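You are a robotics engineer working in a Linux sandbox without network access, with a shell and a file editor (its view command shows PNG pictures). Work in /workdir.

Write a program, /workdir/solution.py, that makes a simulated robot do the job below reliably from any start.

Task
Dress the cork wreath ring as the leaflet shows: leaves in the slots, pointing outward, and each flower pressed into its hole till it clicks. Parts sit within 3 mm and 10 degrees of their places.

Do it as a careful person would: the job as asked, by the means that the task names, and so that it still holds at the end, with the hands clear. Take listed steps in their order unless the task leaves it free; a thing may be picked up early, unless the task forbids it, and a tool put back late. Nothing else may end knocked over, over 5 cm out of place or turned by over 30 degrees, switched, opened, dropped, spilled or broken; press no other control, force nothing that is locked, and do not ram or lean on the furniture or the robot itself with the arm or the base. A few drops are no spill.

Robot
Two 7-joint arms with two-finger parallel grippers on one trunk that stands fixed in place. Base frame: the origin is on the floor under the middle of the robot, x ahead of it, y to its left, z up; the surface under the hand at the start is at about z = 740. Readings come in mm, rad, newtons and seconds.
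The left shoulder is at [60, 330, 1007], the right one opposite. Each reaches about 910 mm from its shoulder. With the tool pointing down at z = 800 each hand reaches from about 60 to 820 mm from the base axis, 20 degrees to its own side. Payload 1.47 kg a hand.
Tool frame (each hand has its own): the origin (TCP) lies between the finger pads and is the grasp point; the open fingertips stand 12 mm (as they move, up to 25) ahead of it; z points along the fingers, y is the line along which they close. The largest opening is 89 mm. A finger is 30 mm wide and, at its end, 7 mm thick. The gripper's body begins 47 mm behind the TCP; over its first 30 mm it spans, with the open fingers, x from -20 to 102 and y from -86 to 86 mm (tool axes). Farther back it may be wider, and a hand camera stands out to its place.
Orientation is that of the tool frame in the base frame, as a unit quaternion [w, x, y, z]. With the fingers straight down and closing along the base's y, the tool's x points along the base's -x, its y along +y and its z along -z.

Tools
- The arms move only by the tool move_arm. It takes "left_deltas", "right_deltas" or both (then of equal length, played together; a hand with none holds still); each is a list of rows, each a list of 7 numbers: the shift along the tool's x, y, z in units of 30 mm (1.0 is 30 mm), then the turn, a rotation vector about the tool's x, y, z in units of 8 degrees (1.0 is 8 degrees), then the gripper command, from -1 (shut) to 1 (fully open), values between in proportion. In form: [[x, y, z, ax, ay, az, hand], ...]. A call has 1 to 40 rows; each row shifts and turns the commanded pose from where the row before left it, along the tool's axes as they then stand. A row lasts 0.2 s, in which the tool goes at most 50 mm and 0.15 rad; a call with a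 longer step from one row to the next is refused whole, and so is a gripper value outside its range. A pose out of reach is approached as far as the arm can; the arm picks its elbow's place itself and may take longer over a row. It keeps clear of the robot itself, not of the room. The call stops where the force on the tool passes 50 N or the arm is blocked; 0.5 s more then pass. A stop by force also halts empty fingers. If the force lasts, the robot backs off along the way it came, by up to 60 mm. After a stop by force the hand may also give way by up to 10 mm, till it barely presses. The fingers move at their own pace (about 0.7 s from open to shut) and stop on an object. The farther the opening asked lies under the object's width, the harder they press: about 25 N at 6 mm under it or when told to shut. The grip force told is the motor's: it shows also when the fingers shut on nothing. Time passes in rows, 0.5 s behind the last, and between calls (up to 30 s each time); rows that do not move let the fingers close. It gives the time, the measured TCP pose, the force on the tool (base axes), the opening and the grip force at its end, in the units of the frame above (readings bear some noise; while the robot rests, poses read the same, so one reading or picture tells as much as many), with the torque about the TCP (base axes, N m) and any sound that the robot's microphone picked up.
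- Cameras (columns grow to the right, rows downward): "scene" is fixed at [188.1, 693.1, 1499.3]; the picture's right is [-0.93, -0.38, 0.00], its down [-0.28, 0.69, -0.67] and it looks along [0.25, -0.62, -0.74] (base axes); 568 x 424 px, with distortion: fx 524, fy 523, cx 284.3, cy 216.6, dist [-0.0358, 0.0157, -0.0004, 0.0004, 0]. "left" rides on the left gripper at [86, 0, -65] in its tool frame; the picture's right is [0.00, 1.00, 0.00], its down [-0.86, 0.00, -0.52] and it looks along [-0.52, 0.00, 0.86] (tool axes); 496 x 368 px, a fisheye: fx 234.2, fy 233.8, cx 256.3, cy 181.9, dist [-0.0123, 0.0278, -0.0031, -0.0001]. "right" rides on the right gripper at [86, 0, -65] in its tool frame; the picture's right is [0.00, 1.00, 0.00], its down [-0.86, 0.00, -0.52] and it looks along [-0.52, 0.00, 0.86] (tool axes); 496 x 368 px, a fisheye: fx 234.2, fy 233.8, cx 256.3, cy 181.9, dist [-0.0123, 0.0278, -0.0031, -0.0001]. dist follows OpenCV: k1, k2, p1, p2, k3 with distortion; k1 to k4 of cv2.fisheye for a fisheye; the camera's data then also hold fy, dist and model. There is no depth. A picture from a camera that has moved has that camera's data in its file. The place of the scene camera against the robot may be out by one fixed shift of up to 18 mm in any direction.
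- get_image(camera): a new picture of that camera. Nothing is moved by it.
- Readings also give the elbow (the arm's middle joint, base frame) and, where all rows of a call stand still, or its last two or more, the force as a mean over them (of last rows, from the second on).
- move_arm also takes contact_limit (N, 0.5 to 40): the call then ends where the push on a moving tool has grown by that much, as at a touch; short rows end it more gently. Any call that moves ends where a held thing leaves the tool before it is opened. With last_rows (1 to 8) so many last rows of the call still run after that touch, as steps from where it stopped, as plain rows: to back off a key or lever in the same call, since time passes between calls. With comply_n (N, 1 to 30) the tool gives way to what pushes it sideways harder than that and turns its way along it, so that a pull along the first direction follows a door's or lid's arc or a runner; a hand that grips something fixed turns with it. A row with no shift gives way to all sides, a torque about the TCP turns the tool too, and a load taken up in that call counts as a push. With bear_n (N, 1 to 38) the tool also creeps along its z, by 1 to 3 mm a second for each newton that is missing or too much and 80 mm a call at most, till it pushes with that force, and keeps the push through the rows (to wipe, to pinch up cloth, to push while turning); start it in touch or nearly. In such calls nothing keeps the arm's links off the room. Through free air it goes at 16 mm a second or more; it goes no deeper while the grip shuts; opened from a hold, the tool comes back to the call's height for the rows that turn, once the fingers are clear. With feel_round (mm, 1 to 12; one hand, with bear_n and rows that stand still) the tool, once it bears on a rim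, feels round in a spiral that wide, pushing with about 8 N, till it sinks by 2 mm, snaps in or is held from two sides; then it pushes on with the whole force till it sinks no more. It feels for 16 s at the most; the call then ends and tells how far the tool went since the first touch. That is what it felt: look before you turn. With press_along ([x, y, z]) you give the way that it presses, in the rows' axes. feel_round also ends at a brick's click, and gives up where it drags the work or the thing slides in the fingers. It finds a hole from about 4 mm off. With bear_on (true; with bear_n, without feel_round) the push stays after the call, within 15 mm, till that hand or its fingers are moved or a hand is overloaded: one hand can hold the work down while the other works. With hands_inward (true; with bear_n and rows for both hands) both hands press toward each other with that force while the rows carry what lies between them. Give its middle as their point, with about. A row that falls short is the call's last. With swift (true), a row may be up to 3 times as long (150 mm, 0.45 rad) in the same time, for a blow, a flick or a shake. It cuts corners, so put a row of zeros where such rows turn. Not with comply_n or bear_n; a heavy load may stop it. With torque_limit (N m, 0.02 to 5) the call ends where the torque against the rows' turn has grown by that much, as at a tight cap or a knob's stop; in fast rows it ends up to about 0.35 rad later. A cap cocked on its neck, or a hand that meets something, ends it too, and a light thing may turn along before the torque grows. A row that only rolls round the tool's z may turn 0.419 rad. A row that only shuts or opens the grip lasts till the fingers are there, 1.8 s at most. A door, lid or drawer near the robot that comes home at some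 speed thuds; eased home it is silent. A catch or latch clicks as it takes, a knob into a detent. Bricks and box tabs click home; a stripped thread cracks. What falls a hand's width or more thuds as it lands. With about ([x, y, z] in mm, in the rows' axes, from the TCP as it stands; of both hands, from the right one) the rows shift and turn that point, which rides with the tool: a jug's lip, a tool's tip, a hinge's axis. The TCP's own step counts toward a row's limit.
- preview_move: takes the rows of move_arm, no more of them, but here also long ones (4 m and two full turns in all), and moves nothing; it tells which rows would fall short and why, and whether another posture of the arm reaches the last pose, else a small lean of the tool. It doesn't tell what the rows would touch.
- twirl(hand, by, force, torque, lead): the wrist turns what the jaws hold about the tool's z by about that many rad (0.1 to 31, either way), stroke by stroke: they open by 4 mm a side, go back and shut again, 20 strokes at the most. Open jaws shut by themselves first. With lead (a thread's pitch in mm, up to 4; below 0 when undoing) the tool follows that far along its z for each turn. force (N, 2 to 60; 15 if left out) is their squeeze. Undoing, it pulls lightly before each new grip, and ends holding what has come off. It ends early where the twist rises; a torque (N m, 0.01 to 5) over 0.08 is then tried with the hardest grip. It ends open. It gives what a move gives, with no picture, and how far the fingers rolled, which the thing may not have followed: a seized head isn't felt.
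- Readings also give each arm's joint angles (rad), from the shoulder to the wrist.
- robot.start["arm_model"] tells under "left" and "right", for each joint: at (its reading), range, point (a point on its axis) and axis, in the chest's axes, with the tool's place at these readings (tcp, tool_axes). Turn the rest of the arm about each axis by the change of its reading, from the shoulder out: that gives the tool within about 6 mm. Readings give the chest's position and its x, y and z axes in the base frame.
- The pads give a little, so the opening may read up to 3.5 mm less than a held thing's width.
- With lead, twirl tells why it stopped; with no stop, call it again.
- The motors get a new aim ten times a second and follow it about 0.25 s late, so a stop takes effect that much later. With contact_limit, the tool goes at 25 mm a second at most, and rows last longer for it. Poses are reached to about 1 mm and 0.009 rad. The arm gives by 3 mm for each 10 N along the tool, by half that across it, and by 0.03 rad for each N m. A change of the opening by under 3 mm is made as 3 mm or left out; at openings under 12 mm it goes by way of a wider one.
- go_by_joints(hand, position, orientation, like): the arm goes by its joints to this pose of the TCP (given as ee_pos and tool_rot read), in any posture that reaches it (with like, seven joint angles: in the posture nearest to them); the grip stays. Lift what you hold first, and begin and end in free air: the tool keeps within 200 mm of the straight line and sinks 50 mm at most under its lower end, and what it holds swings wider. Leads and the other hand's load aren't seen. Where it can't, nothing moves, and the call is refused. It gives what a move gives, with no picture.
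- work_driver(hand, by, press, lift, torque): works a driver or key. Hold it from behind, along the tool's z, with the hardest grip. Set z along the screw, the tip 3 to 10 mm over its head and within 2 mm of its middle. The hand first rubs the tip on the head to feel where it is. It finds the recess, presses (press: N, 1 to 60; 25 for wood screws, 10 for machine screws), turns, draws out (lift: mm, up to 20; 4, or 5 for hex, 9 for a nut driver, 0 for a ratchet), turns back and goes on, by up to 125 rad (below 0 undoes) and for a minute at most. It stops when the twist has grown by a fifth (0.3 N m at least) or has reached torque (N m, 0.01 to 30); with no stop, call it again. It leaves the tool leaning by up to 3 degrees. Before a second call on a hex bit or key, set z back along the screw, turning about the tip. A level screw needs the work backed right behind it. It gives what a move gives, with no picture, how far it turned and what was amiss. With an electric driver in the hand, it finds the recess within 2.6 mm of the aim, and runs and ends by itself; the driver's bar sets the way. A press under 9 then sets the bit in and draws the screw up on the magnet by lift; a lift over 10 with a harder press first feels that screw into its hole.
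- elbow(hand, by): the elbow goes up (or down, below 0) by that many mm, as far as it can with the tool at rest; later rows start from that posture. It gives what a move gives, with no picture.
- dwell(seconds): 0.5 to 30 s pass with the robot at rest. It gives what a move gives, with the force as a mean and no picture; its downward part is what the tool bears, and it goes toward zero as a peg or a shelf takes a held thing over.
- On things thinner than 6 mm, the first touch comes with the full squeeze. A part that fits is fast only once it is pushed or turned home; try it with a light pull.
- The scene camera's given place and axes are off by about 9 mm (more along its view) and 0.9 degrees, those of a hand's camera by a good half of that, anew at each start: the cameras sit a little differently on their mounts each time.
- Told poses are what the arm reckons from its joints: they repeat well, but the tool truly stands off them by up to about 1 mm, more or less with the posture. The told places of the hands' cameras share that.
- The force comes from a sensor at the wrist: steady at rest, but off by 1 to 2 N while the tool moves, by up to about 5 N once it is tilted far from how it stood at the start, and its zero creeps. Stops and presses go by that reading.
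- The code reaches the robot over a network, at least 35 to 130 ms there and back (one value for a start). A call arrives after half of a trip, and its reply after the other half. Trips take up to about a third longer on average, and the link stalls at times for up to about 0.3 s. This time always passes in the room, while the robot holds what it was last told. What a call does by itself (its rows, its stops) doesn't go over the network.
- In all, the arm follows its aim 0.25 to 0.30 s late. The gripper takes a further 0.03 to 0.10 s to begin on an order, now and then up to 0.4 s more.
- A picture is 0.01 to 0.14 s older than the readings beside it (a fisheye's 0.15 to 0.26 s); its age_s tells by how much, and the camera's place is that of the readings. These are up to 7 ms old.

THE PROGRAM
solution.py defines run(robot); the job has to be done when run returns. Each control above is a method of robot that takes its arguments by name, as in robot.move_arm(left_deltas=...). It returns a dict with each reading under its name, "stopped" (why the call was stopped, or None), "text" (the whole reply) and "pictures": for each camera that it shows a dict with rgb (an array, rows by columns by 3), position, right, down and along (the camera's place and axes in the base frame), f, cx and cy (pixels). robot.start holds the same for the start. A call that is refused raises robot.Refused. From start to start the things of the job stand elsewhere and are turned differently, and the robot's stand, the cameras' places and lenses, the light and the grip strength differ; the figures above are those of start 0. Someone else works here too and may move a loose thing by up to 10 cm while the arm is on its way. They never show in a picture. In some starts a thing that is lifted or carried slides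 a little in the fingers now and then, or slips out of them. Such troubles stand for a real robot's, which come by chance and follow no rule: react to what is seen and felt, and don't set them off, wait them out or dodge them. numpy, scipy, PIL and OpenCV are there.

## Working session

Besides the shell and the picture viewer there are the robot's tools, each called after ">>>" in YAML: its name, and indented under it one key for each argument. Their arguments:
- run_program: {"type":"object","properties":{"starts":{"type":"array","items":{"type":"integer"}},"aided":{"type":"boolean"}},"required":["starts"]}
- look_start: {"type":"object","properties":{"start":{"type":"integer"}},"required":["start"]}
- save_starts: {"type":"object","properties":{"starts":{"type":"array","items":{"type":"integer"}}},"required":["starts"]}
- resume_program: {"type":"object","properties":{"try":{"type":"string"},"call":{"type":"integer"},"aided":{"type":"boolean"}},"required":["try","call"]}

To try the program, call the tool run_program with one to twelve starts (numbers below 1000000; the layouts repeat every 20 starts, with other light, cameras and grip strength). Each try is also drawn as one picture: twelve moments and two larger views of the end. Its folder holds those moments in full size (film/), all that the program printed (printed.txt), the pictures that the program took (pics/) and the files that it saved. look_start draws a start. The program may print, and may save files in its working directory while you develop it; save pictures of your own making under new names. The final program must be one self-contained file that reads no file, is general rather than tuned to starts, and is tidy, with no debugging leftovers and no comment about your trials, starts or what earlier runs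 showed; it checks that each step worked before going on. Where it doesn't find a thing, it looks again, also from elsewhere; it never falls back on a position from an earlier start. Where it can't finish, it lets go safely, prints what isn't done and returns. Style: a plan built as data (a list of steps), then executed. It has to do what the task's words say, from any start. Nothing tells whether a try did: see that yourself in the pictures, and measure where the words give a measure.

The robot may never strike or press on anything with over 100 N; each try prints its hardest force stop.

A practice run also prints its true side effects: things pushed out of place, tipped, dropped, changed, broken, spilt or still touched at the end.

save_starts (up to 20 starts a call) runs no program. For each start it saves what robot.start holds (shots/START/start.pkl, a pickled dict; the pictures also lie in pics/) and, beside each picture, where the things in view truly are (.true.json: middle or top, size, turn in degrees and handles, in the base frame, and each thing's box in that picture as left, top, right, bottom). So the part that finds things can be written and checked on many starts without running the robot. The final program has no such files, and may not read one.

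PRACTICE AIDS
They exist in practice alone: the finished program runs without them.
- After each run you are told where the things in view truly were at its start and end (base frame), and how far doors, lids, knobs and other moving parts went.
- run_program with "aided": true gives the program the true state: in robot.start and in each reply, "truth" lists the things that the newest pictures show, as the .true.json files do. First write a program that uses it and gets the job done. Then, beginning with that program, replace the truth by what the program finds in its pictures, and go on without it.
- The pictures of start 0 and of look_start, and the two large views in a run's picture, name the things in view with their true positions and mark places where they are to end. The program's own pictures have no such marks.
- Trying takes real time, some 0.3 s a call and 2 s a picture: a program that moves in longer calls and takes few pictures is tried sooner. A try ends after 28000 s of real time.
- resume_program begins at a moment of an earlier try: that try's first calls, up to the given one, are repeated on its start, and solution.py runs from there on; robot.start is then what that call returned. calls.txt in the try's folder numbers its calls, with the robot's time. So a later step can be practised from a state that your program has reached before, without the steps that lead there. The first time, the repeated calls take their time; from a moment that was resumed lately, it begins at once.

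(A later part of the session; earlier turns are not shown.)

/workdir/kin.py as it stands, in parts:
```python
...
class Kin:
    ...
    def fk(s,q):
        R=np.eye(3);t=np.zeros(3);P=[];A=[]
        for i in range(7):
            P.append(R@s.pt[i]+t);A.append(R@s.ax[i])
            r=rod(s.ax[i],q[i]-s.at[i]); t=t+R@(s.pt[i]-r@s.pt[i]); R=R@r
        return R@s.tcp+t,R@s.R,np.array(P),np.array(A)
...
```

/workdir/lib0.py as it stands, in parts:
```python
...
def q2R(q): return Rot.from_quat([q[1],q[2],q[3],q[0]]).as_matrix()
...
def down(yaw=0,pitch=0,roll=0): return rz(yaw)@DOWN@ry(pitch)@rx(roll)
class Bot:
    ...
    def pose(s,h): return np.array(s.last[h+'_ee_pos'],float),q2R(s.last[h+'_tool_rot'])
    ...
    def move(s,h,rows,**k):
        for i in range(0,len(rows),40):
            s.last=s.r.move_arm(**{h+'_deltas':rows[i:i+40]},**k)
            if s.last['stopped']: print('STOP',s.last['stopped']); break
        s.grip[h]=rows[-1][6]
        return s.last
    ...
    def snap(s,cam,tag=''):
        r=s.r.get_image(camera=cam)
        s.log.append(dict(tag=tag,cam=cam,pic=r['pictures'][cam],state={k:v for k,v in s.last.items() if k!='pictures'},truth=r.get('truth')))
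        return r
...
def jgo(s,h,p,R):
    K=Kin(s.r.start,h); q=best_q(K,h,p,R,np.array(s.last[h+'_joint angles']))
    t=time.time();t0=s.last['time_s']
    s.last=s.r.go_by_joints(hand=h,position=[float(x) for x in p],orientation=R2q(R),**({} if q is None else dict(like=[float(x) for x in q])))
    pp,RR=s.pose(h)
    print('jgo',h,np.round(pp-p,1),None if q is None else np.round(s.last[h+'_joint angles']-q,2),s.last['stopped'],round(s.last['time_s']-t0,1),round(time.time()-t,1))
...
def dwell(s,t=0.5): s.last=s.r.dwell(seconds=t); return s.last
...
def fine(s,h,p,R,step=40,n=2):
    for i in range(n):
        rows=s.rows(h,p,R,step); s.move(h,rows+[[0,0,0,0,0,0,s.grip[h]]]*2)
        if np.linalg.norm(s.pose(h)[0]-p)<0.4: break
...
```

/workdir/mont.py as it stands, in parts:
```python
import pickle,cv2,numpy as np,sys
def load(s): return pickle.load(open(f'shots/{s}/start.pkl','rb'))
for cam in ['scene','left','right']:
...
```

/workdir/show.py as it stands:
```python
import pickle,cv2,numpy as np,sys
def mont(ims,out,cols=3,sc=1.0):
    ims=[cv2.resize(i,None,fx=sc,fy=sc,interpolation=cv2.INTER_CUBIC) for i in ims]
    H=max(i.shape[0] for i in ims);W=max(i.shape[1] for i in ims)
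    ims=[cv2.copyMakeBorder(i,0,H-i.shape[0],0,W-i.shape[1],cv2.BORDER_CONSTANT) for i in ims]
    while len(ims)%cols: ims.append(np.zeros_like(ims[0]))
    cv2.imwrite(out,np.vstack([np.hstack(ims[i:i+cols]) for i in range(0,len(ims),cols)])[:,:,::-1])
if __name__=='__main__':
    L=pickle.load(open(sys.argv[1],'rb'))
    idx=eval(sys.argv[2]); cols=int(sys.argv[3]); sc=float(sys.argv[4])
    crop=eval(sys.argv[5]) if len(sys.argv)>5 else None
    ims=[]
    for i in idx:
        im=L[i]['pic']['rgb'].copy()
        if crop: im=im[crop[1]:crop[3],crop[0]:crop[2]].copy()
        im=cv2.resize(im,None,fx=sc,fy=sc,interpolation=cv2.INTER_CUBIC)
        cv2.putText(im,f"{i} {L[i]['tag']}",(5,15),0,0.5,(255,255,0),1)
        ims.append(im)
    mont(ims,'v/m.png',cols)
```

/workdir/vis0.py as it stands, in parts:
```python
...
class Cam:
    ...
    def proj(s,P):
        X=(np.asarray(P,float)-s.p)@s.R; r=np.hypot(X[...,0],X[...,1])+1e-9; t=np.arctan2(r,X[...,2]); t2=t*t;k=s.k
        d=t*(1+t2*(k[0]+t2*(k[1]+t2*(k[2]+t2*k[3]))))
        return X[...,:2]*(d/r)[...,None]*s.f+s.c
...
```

```bash
cd /workdir
python3 -c "
import pickle
for r in ['006_start0','007_start0']:
    L=pickle.load(open(f'runs/{r}/log.pkl','rb'))
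    for i,l in enumerate(L): print(r,i,l['cam'],l['tag'],l['state'][l['cam']+'_ee_pos'])
"; python3 show.py runs/006_start0/log.pkl "[1,3]" 2 3 "(146,100,366,340)"
```

```text
006_start0 0 left pre [433.7, 383.6, 786.1]
006_start0 1 left held [433.6, 383.5, 786.1]
006_start0 2 left held [434.2, 383.4, 849.4]
006_start0 3 left ring [469.4, 56.2, 811.0]
006_start0 4 left in [468.2, 56.7, 804.4]
006_start0 5 left on [469.6, 58.8, 804.9]
006_start0 6 left in [468.3, 56.7, 803.1]
006_start0 7 left ring [468.0, 57.4, 862.8]
006_start0 8 right dahlia above [406.4, -349.8, 870.2]
006_start0 9 right dahlia pre [406.6, -349.5, 796.2]
006_start0 10 right dahlia held [405.8, -349.6, 869.6]
006_start0 11 left dahlia side [399.3, 20.9, 903.3]
006_start0 12 left dahlia side [399.3, 20.9, 903.3]
006_start0 13 right rose above [481.2, -349.5, 869.7]
006_start0 14 right rose pre [480.9, -349.6, 795.7]
006_start0 15 right rose held [480.5, -349.0, 870.9]
006_start0 16 left rose side [399.3, 20.9, 903.3]
006_start0 17 left rose side [399.3, 20.9, 903.3]
006_start0 18 right poppy above [481.0, -424.5, 869.9]
006_start0 19 right poppy pre [481.3, -424.5, 796.2]
006_start0 20 right poppy held [481.2, -424.9, 870.2]
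006_start0 21 left poppy side [399.3, 20.9, 903.3]
006_start0 22 left poppy side [399.3, 20.9, 903.3]
007_start0 0 left ring [301.9, -58.3, 810.5]
007_start0 1 left ring [298.4, -60.5, 809.8]
007_start0 2 left ring [299.1, -61.8, 809.1]
007_start0 3 left ring [300.6, -63.1, 810.7]
007_start0 4 left ring [300.7, -57.9, 808.8]
007_start0 5 right dahlia held [405.6, -349.5, 865.9]
007_start0 6 right ring [482.9, -86.5, 820.1]
007_start0 7 right touch [484.1, -86.1, 816.6]
007_start0 8 right pressed [489.6, -77.9, 789.2]
007_start0 9 right ring [490.5, -77.7, 848.2]
007_start0 10 right rose held [481.1, -354.2, 864.9]
007_start0 11 right ring [430.7, -121.7, 820.1]
007_start0 12 right touch [432.8, -123.1, 816.4]
007_start0 13 right pressed [440.0, -117.8, 791.8]
007_start0 14 right ring [439.5, -117.8, 851.4]
007_start0 15 right poppy held [480.7, -419.5, 866.1]
007_start0 16 right ring [502.4, -26.2, 819.3]
007_start0 17 right touch [501.7, -28.6, 815.2]
007_start0 18 right pressed [507.2, -16.3, 792.0]
007_start0 19 right ring [507.2, -16.3, 851.3]
```

View /workdir/v/m.png

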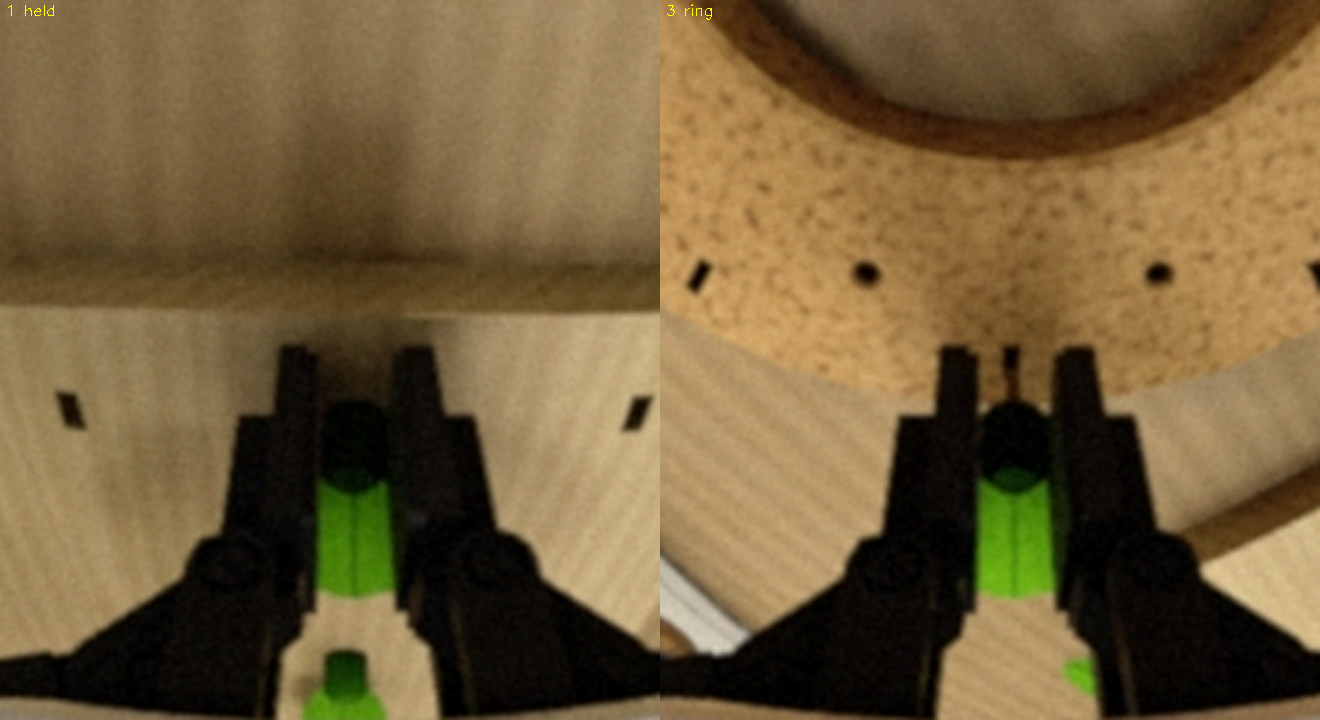

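```bash
cd /workdir && python3 show.py runs/007_start0/log.pkl "[6,11,16,7,12,17]" 3 2 "(136,80,376,320)"; python3 -c "
import pickle
from lib0 import *
L=pickle.load(open('runs/007_start0/log.pkl','rb'))
for i in (6,11,16): print(q2R(L[i]['state']['right_tool_rot']).round(2))
"
```

```text
[[-0.6 -0.8 -0. ]
 [-0.8  0.6 -0. ]
 [ 0.  -0.  -1. ]]
[[-0.93 -0.29  0.25]
 [-0.28  0.96  0.08]
 [-0.26  0.01 -0.97]]
[[-0.01 -1.   -0.01]
 [-0.97  0.01 -0.25]
 [ 0.25  0.   -0.97]]
```

View /workdir/v/m.png

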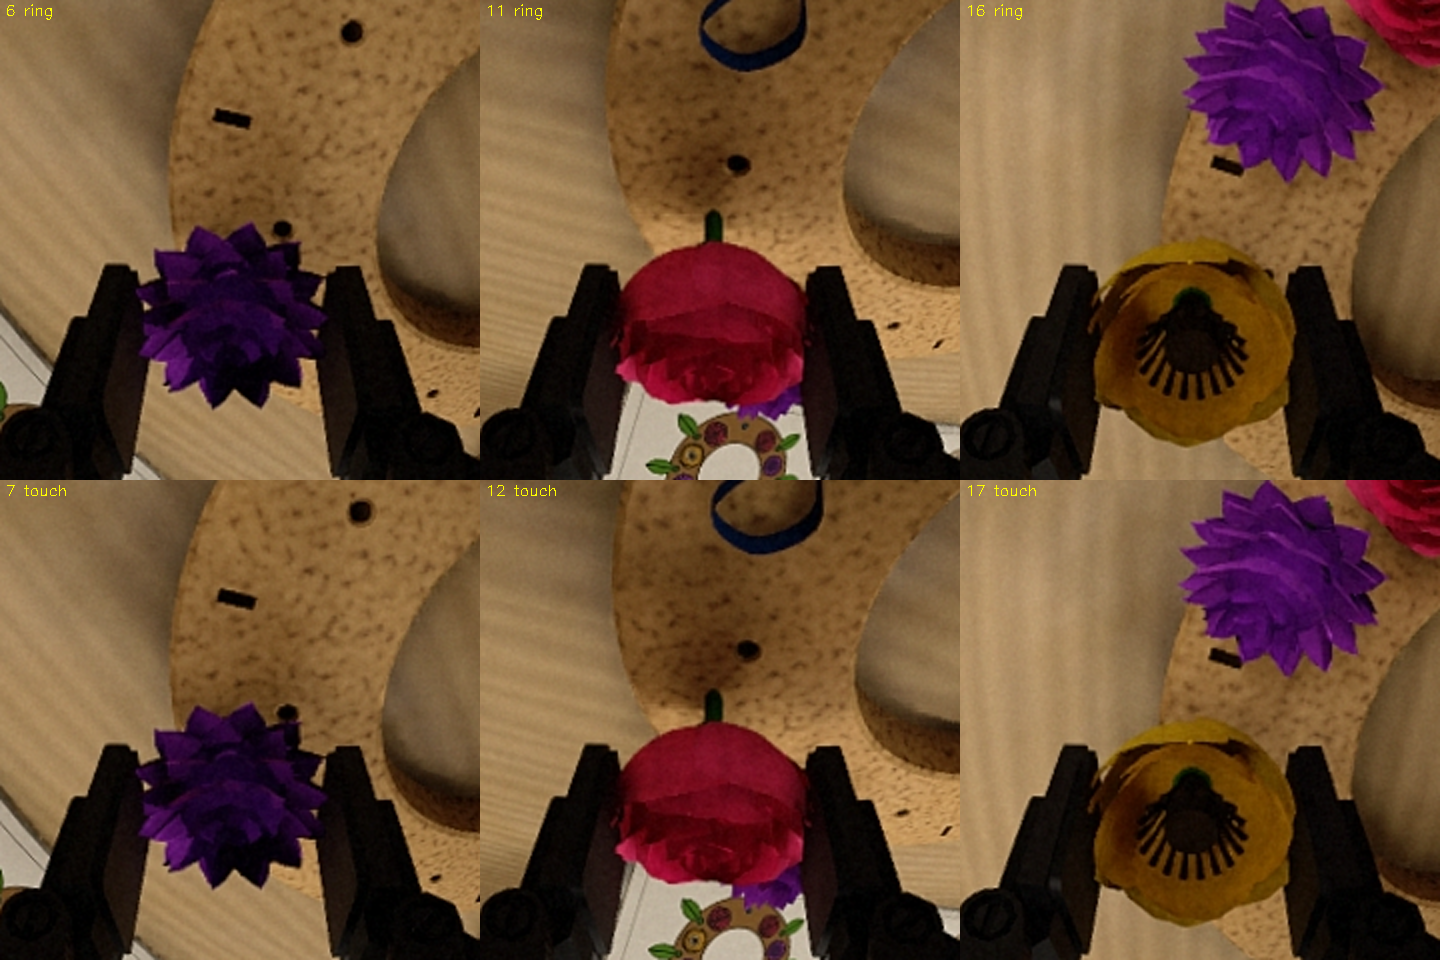

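```bash
cd /workdir && cat > t1.py <<'E'
import pickle,json
from vis0 import *
from show import mont
ims=[]
for s in (1,3,13,17,7,15):
    L=pickle.load(open(f'runs/008_start{s}/log.pkl','rb'))
    C=[l for l in L if l['tag'].startswith('close')]
    for l in C[0:4]+C[8:12]:
        t=json.loads(l['tag'][6:]); cam=Cam(l['pic']); u,v=cam.proj(t['centre']).round().astype(int)
        im=cv2.copyMakeBorder(cam.rgb,60,60,60,60,0)[v:v+120,u:u+120]
        im=cv2.resize(im,None,fx=1.6,fy=1.6,interpolation=cv2.INTER_CUBIC)
        cv2.putText(im,f"{s} t{t['tilt']} z{t['centre'][2]:.0f}",(3,12),0,.45,(255,255,255)); ims.append(im)
mont(ims,'v/m.png',8)
E
python3 t1.py; python3 -c "
import pickle,numpy as np
np.set_printoptions(precision=3,suppress=True,linewidth=150)
from kin import Kin
st=pickle.load(open('shots/0/start.pkl','rb'))
for h in('left','right'):
  K=Kin(st,h); print(K.lim.T); p,R,P,A=K.fk(np.zeros(7)); print(p,'\n',R,'\n',np.c_[P,A])
"
```

```text
[[-3.054 -2.025 -3.054 -0.052 -3.054 -1.658 -3.054]
 [ 3.054  2.059  3.054  3.159  3.054  3.107  3.054]]
[ -41.098  330.034 1889.13 ] 
 [[-1.  0. -0.]
 [-0. -1.  0.]
 [-0.  0.  1.]] 
 [[  59.868  330.124 1006.9      0.       0.      -1.   ]
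 [  59.868  330.124 1006.9     -0.       1.       0.   ]
 [  59.854  330.159 1299.889    0.      -0.      -1.   ]
 [ 112.358  330.121 1299.911   -0.       1.      -0.   ]
 [  34.89   330.158 1642.401    0.      -0.      -1.   ]
 [  34.89   330.158 1642.401   -0.       1.      -0.   ]
 [ -41.15   330.057 1739.33     0.      -0.      -1.   ]]
[[-3.054 -2.025 -3.054 -0.052 -3.054 -1.658 -3.054]
 [ 3.054  2.059  3.054  3.159  3.054  3.107  3.054]]
[ -40.852 -329.992 1889.151] 
 [[-1.  0.  0.]
 [-0. -1. -0.]
 [ 0. -0.  1.]] 
 [[  60.132 -329.876 1006.9      0.       0.       1.   ]
 [  60.132 -329.876 1006.9     -0.       1.       0.   ]
 [  60.103 -329.894 1299.849   -0.       0.       1.   ]
 [ 112.596 -329.87  1299.888   -0.       1.       0.   ]
 [  35.119 -329.882 1642.364    0.      -0.       1.   ]
 [  35.119 -329.882 1642.364   -0.       1.       0.   ]
 [ -40.864 -329.934 1739.351    0.      -0.       1.   ]]
```

View /workdir/v/m.png

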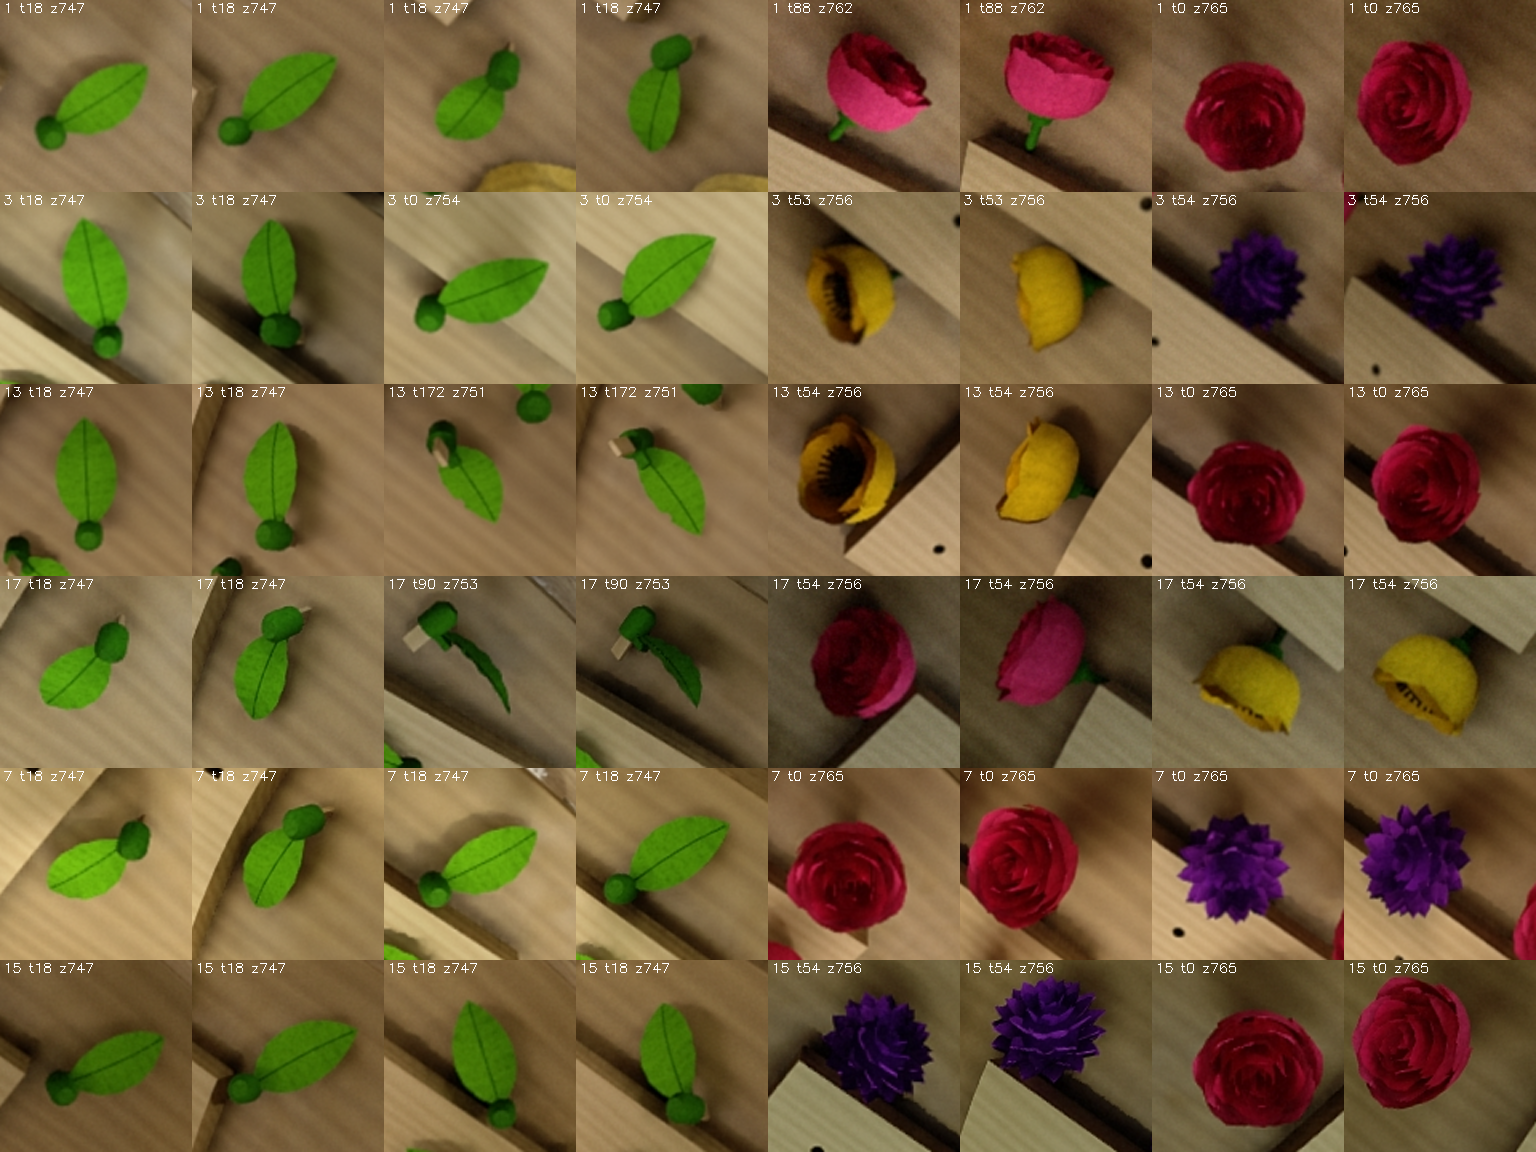

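```bash
cd /workdir && cat > t2.py <<'E'
import pickle,json,cv2,numpy as np
from show import mont
ims=[]
for s in range(20):
    st=pickle.load(open(f'shots/{s}/start.pkl','rb')); p=st['pictures']['scene']
    R=np.array([p['right'],p['down'],p['along']]).T
    res=4.2
    u,v=np.meshgrid(np.arange(380),np.arange(190))
    P=np.stack([950-v*res,800-u*res,np.full(u.shape,745.)],-1)
    X=(P-p['position'])@R; uv=(X[...,:2]/X[...,2:]*[p['f'],p['fy']]+[p['cx'],p['cy']]).astype(np.float32)
    im=cv2.remap(p['rgb'],uv[...,0],uv[...,1],cv2.INTER_LINEAR)
    for x in (300,500,700,900): cv2.line(im,(0,int((950-x)/res)),(8,int((950-x)/res)),(255,255,255))
    cv2.putText(im,str(s),(12,14),0,.5,(255,255,0)); ims.append(im)
mont(ims,'v/m.png',4)
E
python3 t2.py
```

```text
(no output)
```

View /workdir/v/m.png

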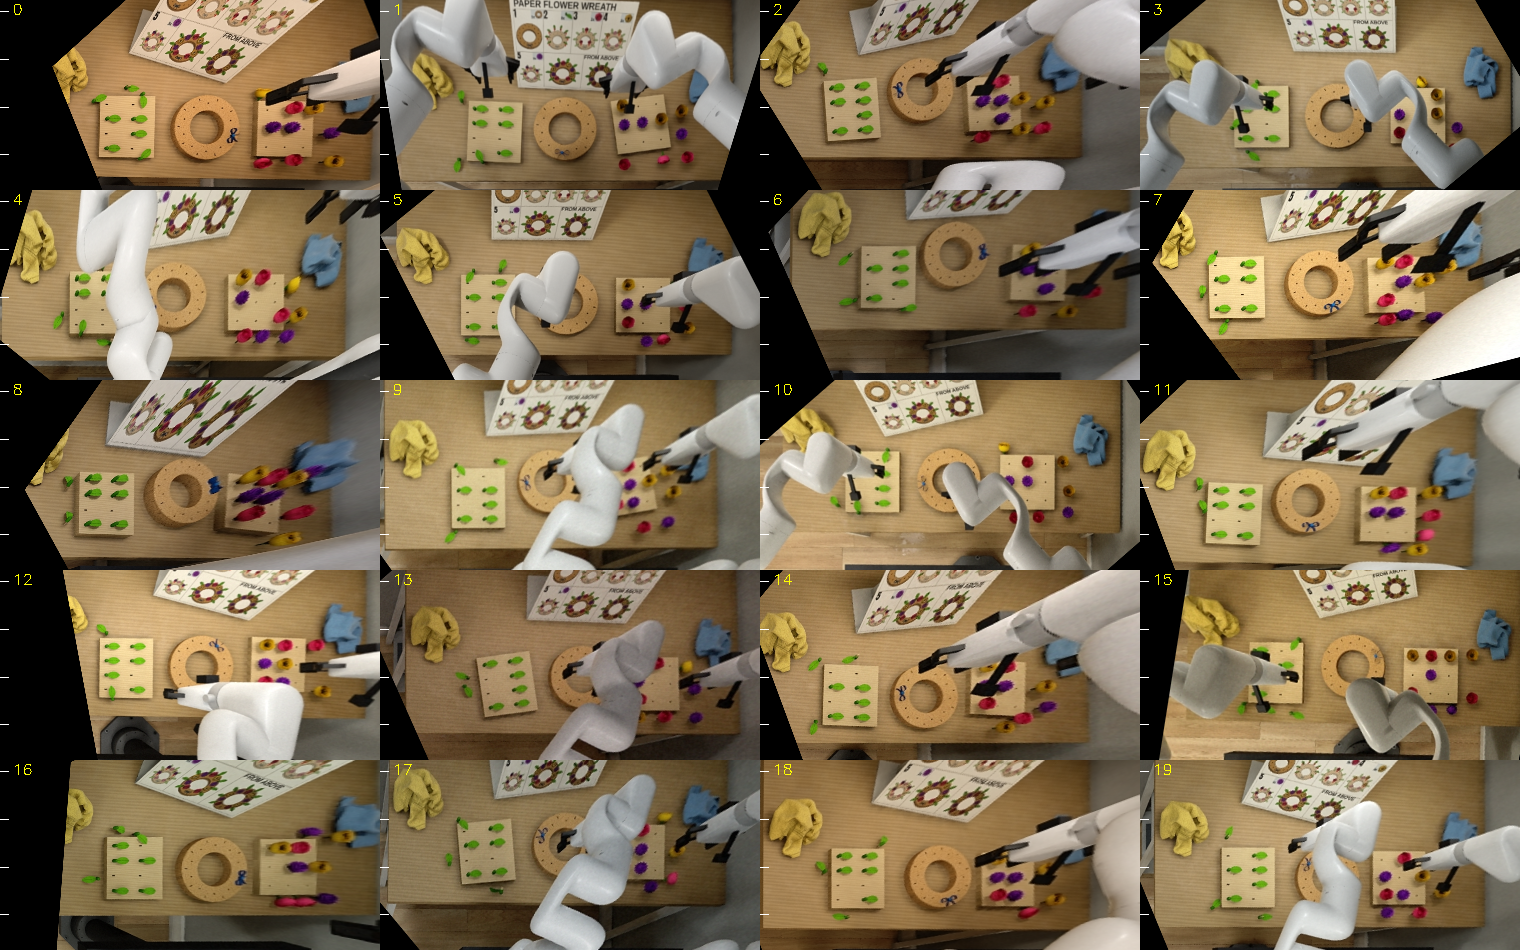

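```bash
cd /workdir
mkdir -p src && cat > t3.py <<'E'
import pickle,json
from vis0 import *
from show import mont
def wood(rgb):
    p=rgb[:320:4,::4].reshape(-1,3).astype(np.float32)
    m=(p[:,0]>p[:,1])&(p[:,1]>1.1*p[:,2])&(p[:,2]>.25*p[:,0])&(p[:,1]>25)
    return np.median(p[m],0)
def classes(rgb,w):
    n=cv2.GaussianBlur(rgb.astype(np.float32),(0,0),.6)/w
    r,g,b=n[...,0],n[...,1],n[...,2]
    lab=np.zeros(r.shape,np.uint8)
    lab[(g>1.35*r+.03)&(g>1.35*b+.03)]=1
    red=(g<.55*np.maximum(r,b)-.04)
    lab[red&(b<1.5*r)&(g<.45*r-.03)]=2
    lab[red&(b>=1.5*r)&(g<.8*r)]=4
    lab[red&(b>=1.5*r)&(g>=1.3*r)]=5
    lab[(b<.5*g-.08)&(g<=1.35*r+.03)&(g>.5*r)]=3
    return lab
COL=np.array([[0,0,0],[0,255,0],[255,0,0],[255,255,0],[200,0,255],[0,120,255]],np.uint8)
if __name__=='__main__':
  ims=[]
  for s in (1,3,13,17,7,15):
    L=pickle.load(open(f'runs/008_start{s}/log.pkl','rb'))
    W={h:np.mean([wood(l['pic']['rgb']) for l in L if l['tag']=='survey' and l['cam']==h],0) for h in('left','right')}
    print(s,W,[wood(l['pic']['rgb']).round().tolist() for l in L if l['cam']=='right'][::2])
    C=[l for l in L if l['tag'].startswith('close')]
    for l in C[0:4]+C[8:12]:
        t=json.loads(l['tag'][6:]); cam=Cam(l['pic']); u,v=cam.proj(t['centre']).round().astype(int)
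        lab=classes(cam.rgb,W[l['cam']]); im=np.where(lab[...,None]>0,COL[lab]//2+cam.rgb//2,cam.rgb)
        im=cv2.copyMakeBorder(im,60,60,60,60,0)[v:v+120,u:u+120]
        im=cv2.resize(im,None,fx=1.6,fy=1.6,interpolation=cv2.INTER_NEAREST); ims.append(im)
  mont(ims,'v/m.png',8)
E
python3 t3.py
```

```text
1 {'left': array([131.5, 109. ,  75. ], dtype=float32), 'right': array([135. , 106. ,  70.5], dtype=float32)} [[133.0, 104.0, 70.0], [158.0, 125.0, 82.0], [169.0, 137.0, 92.0], [147.0, 117.0, 81.0], [121.0, 93.0, 63.0], [130.0, 103.0, 71.0], [135.0, 110.0, 74.0]]
3 {'left': array([170., 150., 107.], dtype=float32), 'right': array([124., 102.,  72.], dtype=float32)} [[113.0, 94.0, 69.0], [131.0, 106.0, 67.0], [149.0, 122.0, 80.0], [144.0, 119.0, 79.0], [123.0, 101.0, 68.0], [111.0, 88.0, 57.0], [118.0, 96.0, 61.0]]
13 {'left': array([145.5, 117.5,  79.5], dtype=float32), 'right': array([154. , 123.5,  86.5], dtype=float32)} [[139.0, 111.0, 79.0], [158.0, 125.0, 81.0], [174.0, 140.0, 94.0], [152.0, 123.0, 83.0], [144.0, 115.0, 79.0], [120.0, 92.0, 62.0], [148.0, 119.0, 83.0]]
17 {'left': array([152. , 132.5,  95. ], dtype=float32), 'right': array([105. ,  93. ,  66.5], dtype=float32)} [[97.0, 85.0, 61.0], [126.0, 113.0, 77.0], [79.0, 68.0, 43.0], [114.0, 101.0, 70.0], [109.0, 95.0, 65.0], [85.0, 73.0, 46.0]]
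7 {'left': array([185., 154., 101.], dtype=float32), 'right': array([131.5, 110. ,  82. ], dtype=float32)} [[123.0, 102.0, 79.0], [163.0, 128.0, 81.0], [149.0, 118.0, 78.0], [143.0, 111.0, 71.0], [128.0, 98.0, 61.0], [166.0, 133.0, 86.0]]
15 {'left': array([137.  , 108.5 ,  68.25], dtype=float32), 'right': array([133. , 120.5,  78.5], dtype=float32)} [[124.0, 112.0, 73.0], [133.0, 120.0, 75.0], [136.0, 122.0, 78.0], [128.0, 115.0, 74.0], [108.0, 94.0, 58.0], [112.0, 100.0, 63.0], [125.0, 112.0, 69.0]]
```

View /workdir/v/m.png

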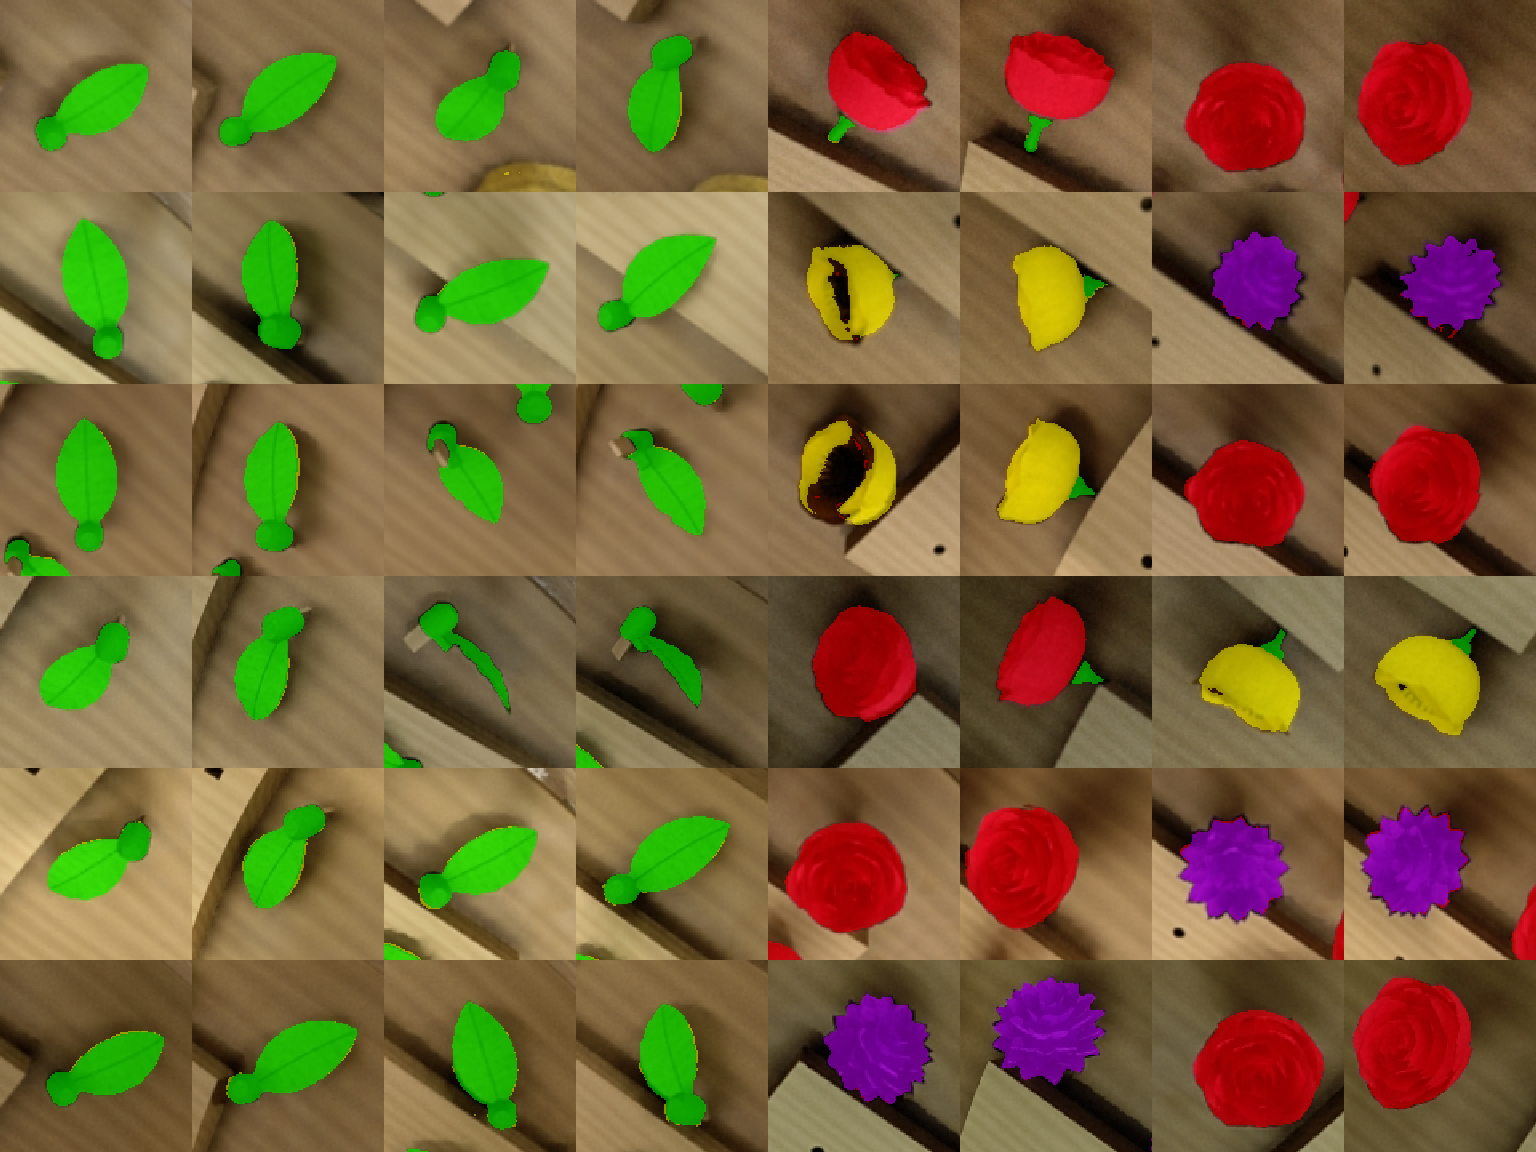

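```bash
cd /workdir && cat > solution.py <<'E'
import sys
sys.path.insert(0,'/workdir')
from lib0 import *
def run(robot):
  b=Bot(robot); h='left'
  R=down(60); p=np.array([480,80,860.])
  b.fine(h,p,R); b.dwell(1.0)
  cmd=b.pose(h)[0].copy(); R=b.pose(h)[1]
  out=[]
  def step(d,n=1,still=2,**k):
      nonlocal cmd
      row=[float(x) for x in R.T@np.array(d)/n/30]+[0,0,0,1]
      b.move(h,[row]*n+[[0,0,0,0,0,0,1]]*still,**k); cmd=cmd+d
      e=b.pose(h)[0]-cmd; a=np.degrees(Rot.from_matrix(b.pose(h)[1]@R.T).as_rotvec())
      out.append(f"{d} n{n} e{e.round(1).tolist()} a{a.round(1).tolist()} t{b.last['time_s']:.1f}")
  for d in [(0,0,0),(0,0,0),(0,0,-5),(0,0,0),(0,0,-5),(0,0,-5),(0,0,-2),(0,0,-2),(0,0,4),(0,0,-4),(0,0,4),(0,0,-4),(.3,0,0),(.3,0,0),(.3,0,0),(-.3,0,0),(-.3,0,0),(-.3,0,0),(0,.5,0),(0,.5,0),(0,-.5,0),(0,-.5,0),(0,0,-4),(0,0,4),(2,0,0),(0,0,-4),(0,0,4),(-4,0,0),(0,0,-4)]:
      step(d)
  for d in [(0,0,-5),(0,0,-5),(0,0,10),(0,0,-5),(0,0,-5)]: step(d,5,contact_limit=2)
  print('\n'.join(out))
E
```

```text
(no output)
```

>>> run_program:
  starts: [0]
  aided: true

```text
start 0: the program ran to its end; ended at 51 s after 37 calls; force stops 0; side effects: none; picture: runs/009_start0/film.png
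truly, at the start (base frame, mm): cork wreath ring middle [405.0, -29.0, 757.0], turned -19.0 degrees; leaf pick middle [315.0, 350.0, 759.0], turned -90.0 degrees; leaf pick middle [293.0, 219.0, 759.0], turned -46.0 degrees; leaf pick middle [517.0, 406.0, 754.0], turned -70.0 degrees; leaf pick middle [375.0, 243.0, 759.0], turned -90.0 degrees; leaf pick middle [435.0, 350.0, 759.0], turned -90.0 degrees; leaf pick middle [435.0, 243.0, 759.0], turned -90.0 degrees; leaf pick middle [568.0, 266.0, 751.0], turned -89.0 degrees; leaf pick middle [510.0, 233.0, 759.0], turned -177.0 degrees; paper rose middle [276.0, -360.0, 765.0], turned 29.0 degrees; paper poppy middle [538.0, -252.0, 756.0], turned 81.0 degrees; paper dahlia middle [387.0, -512.0, 765.0], turned 149.0 degrees; paper poppy middle [273.0, -518.0, 765.0], turned -143.0 degrees; paper rose middle [273.0, -258.0, 756.0], turned -140.0 degrees; paper dahlia middle [405.0, -350.0, 769.0], turned 110.0 degrees; paper poppy middle [480.0, -425.0, 769.0], turned 150.0 degrees
truly, at the end (base frame, mm): cork wreath ring middle [405.0, -29.0, 757.0], turned -19.0 degrees; leaf pick middle [315.0, 350.0, 759.0], turned -90.0 degrees; leaf pick middle [293.0, 219.0, 759.0], turned -46.0 degrees; leaf pick middle [517.0, 406.0, 754.0], turned -70.0 degrees; leaf pick middle [375.0, 243.0, 759.0], turned -90.0 degrees; leaf pick middle [435.0, 350.0, 759.0], turned -90.0 degrees; leaf pick middle [435.0, 243.0, 759.0], turned -90.0 degrees; leaf pick middle [568.0, 266.0, 751.0], turned -89.0 degrees; leaf pick middle [510.0, 233.0, 759.0], turned -177.0 degrees; paper rose middle [276.0, -360.0, 765.0], turned 29.0 degrees; paper poppy middle [538.0, -252.0, 756.0], turned 81.0 degrees; paper dahlia middle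 [387.0, -512.0, 765.0], turned 149.0 degrees; paper poppy middle [273.0, -518.0, 765.0], turned -143.0 degrees; paper rose middle [273.0, -258.0, 756.0], turned -140.0 degrees; paper dahlia middle [405.0, -350.0, 769.0], turned 110.0 degrees; paper poppy middle [480.0, -425.0, 769.0], turned 150.0 degrees
(0, 0, 0) n1 e[0.0, 0.0, 0.0] a[0.0, 0.0, 0.0] t6.8
(0, 0, 0) n1 e[0.0, 0.1, 0.0] a[0.0, 0.0, 0.0] t8.0
(0, 0, -5) n1 e[0.0, 0.6, 0.6] a[0.0, 0.0, 0.0] t9.2
(0, 0, 0) n1 e[-0.1, 0.6, 0.5] a[0.0, 0.0, 0.0] t10.5
(0, 0, -5) n1 e[0.2, 0.6, 0.4] a[0.0, 0.0, 0.0] t11.7
(0, 0, -5) n1 e[0.0, 0.8, 0.3] a[0.0, 0.0, 0.0] t12.9
(0, 0, -2) n1 e[0.0, 0.9, 0.1] a[0.0, 0.0, 0.0] t14.1
(0, 0, -2) n1 e[0.2, 0.7, 0.4] a[0.0, 0.0, 0.0] t15.3
(0, 0, 4) n1 e[-0.1, 0.8, 0.5] a[0.0, 0.0, 0.0] t16.5
(0, 0, -4) n1 e[-0.1, 0.7, 0.2] a[0.0, 0.0, 0.0] t17.7
(0, 0, 4) n1 e[-0.4, 0.9, 0.3] a[0.0, 0.0, 0.0] t18.9
(0, 0, -4) n1 e[0.2, 0.9, 0.1] a[0.0, 0.0, 0.0] t20.1
(0.3, 0, 0) n1 e[-0.1, 0.9, 0.1] a[0.0, 0.0, 0.0] t21.3
(0.3, 0, 0) n1 e[-0.4, 0.2, 0.3] a[0.0, 0.0, 0.0] t22.5
(0.3, 0, 0) n1 e[0.5, 0.5, 0.3] a[0.0, 0.0, 0.0] t23.7
(-0.3, 0, 0) n1 e[0.8, 0.5, 0.3] a[0.0, 0.0, 0.0] t24.9
(-0.3, 0, 0) n1 e[0.1, 0.2, 0.3] a[0.0, 0.0, 0.0] t26.1
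(-0.3, 0, 0) n1 e[0.4, 0.2, 0.3] a[0.0, 0.0, 0.0] t27.3
(0, 0.5, 0) n1 e[0.2, 0.4, 0.2] a[0.0, 0.0, 0.0] t28.5
(0, 0.5, 0) n1 e[0.2, -0.1, 0.2] a[0.0, 0.0, 0.0] t29.7
(0, -0.5, 0) n1 e[0.2, 0.4, 0.2] a[0.0, 0.0, 0.0] t30.9
(0, -0.5, 0) n1 e[0.2, 0.9, 0.2] a[0.0, 0.0, 0.0] t32.1
(0, 0, -4) n1 e[0.2, 1.1, 0.1] a[0.0, 0.0, 0.0] t33.3
(0, 0, 4) n1 e[0.2, 0.2, 0.4] a[0.0, 0.0, 0.0] t34.5
(2, 0, 0) n1 e[0.1, 1.1, 0.5] a[0.0, 0.0, 0.0] t35.7
(0, 0, -4) n1 e[0.4, 0.6, 0.3] a[0.0, 0.0, 0.0] t36.9
(0, 0, 4) n1 e[0.2, 0.8, 0.5] a[0.0, 0.0, 0.0] t38.1
(-4, 0, 0) n1 e[0.0, 0.2, 0.4] a[0.0, 0.0, 0.0] t39.3
(0, 0, -4) n1 e[-0.3, 1.3, 0.3] a[0.0, 0.0, 0.0] t40.5
(0, 0, -5) n5 e[0.1, 0.8, 0.0] a[0.0, 0.0, 0.0] t42.5
(0, 0, -5) n5 e[0.1, 0.9, 0.1] a[0.0, 0.0, 0.0] t44.5
(0, 0, 10) n5 e[0.1, 0.6, 0.7] a[0.0, 0.0, 0.0] t46.5
(0, 0, -5) n5 e[0.2, 0.5, -0.2] a[0.0, 0.0, 0.0] t48.5
(0, 0, -5) n5 e[0.2, 0.4, 0.7] a[0.0, 0.0, 0.0] t50.5
```

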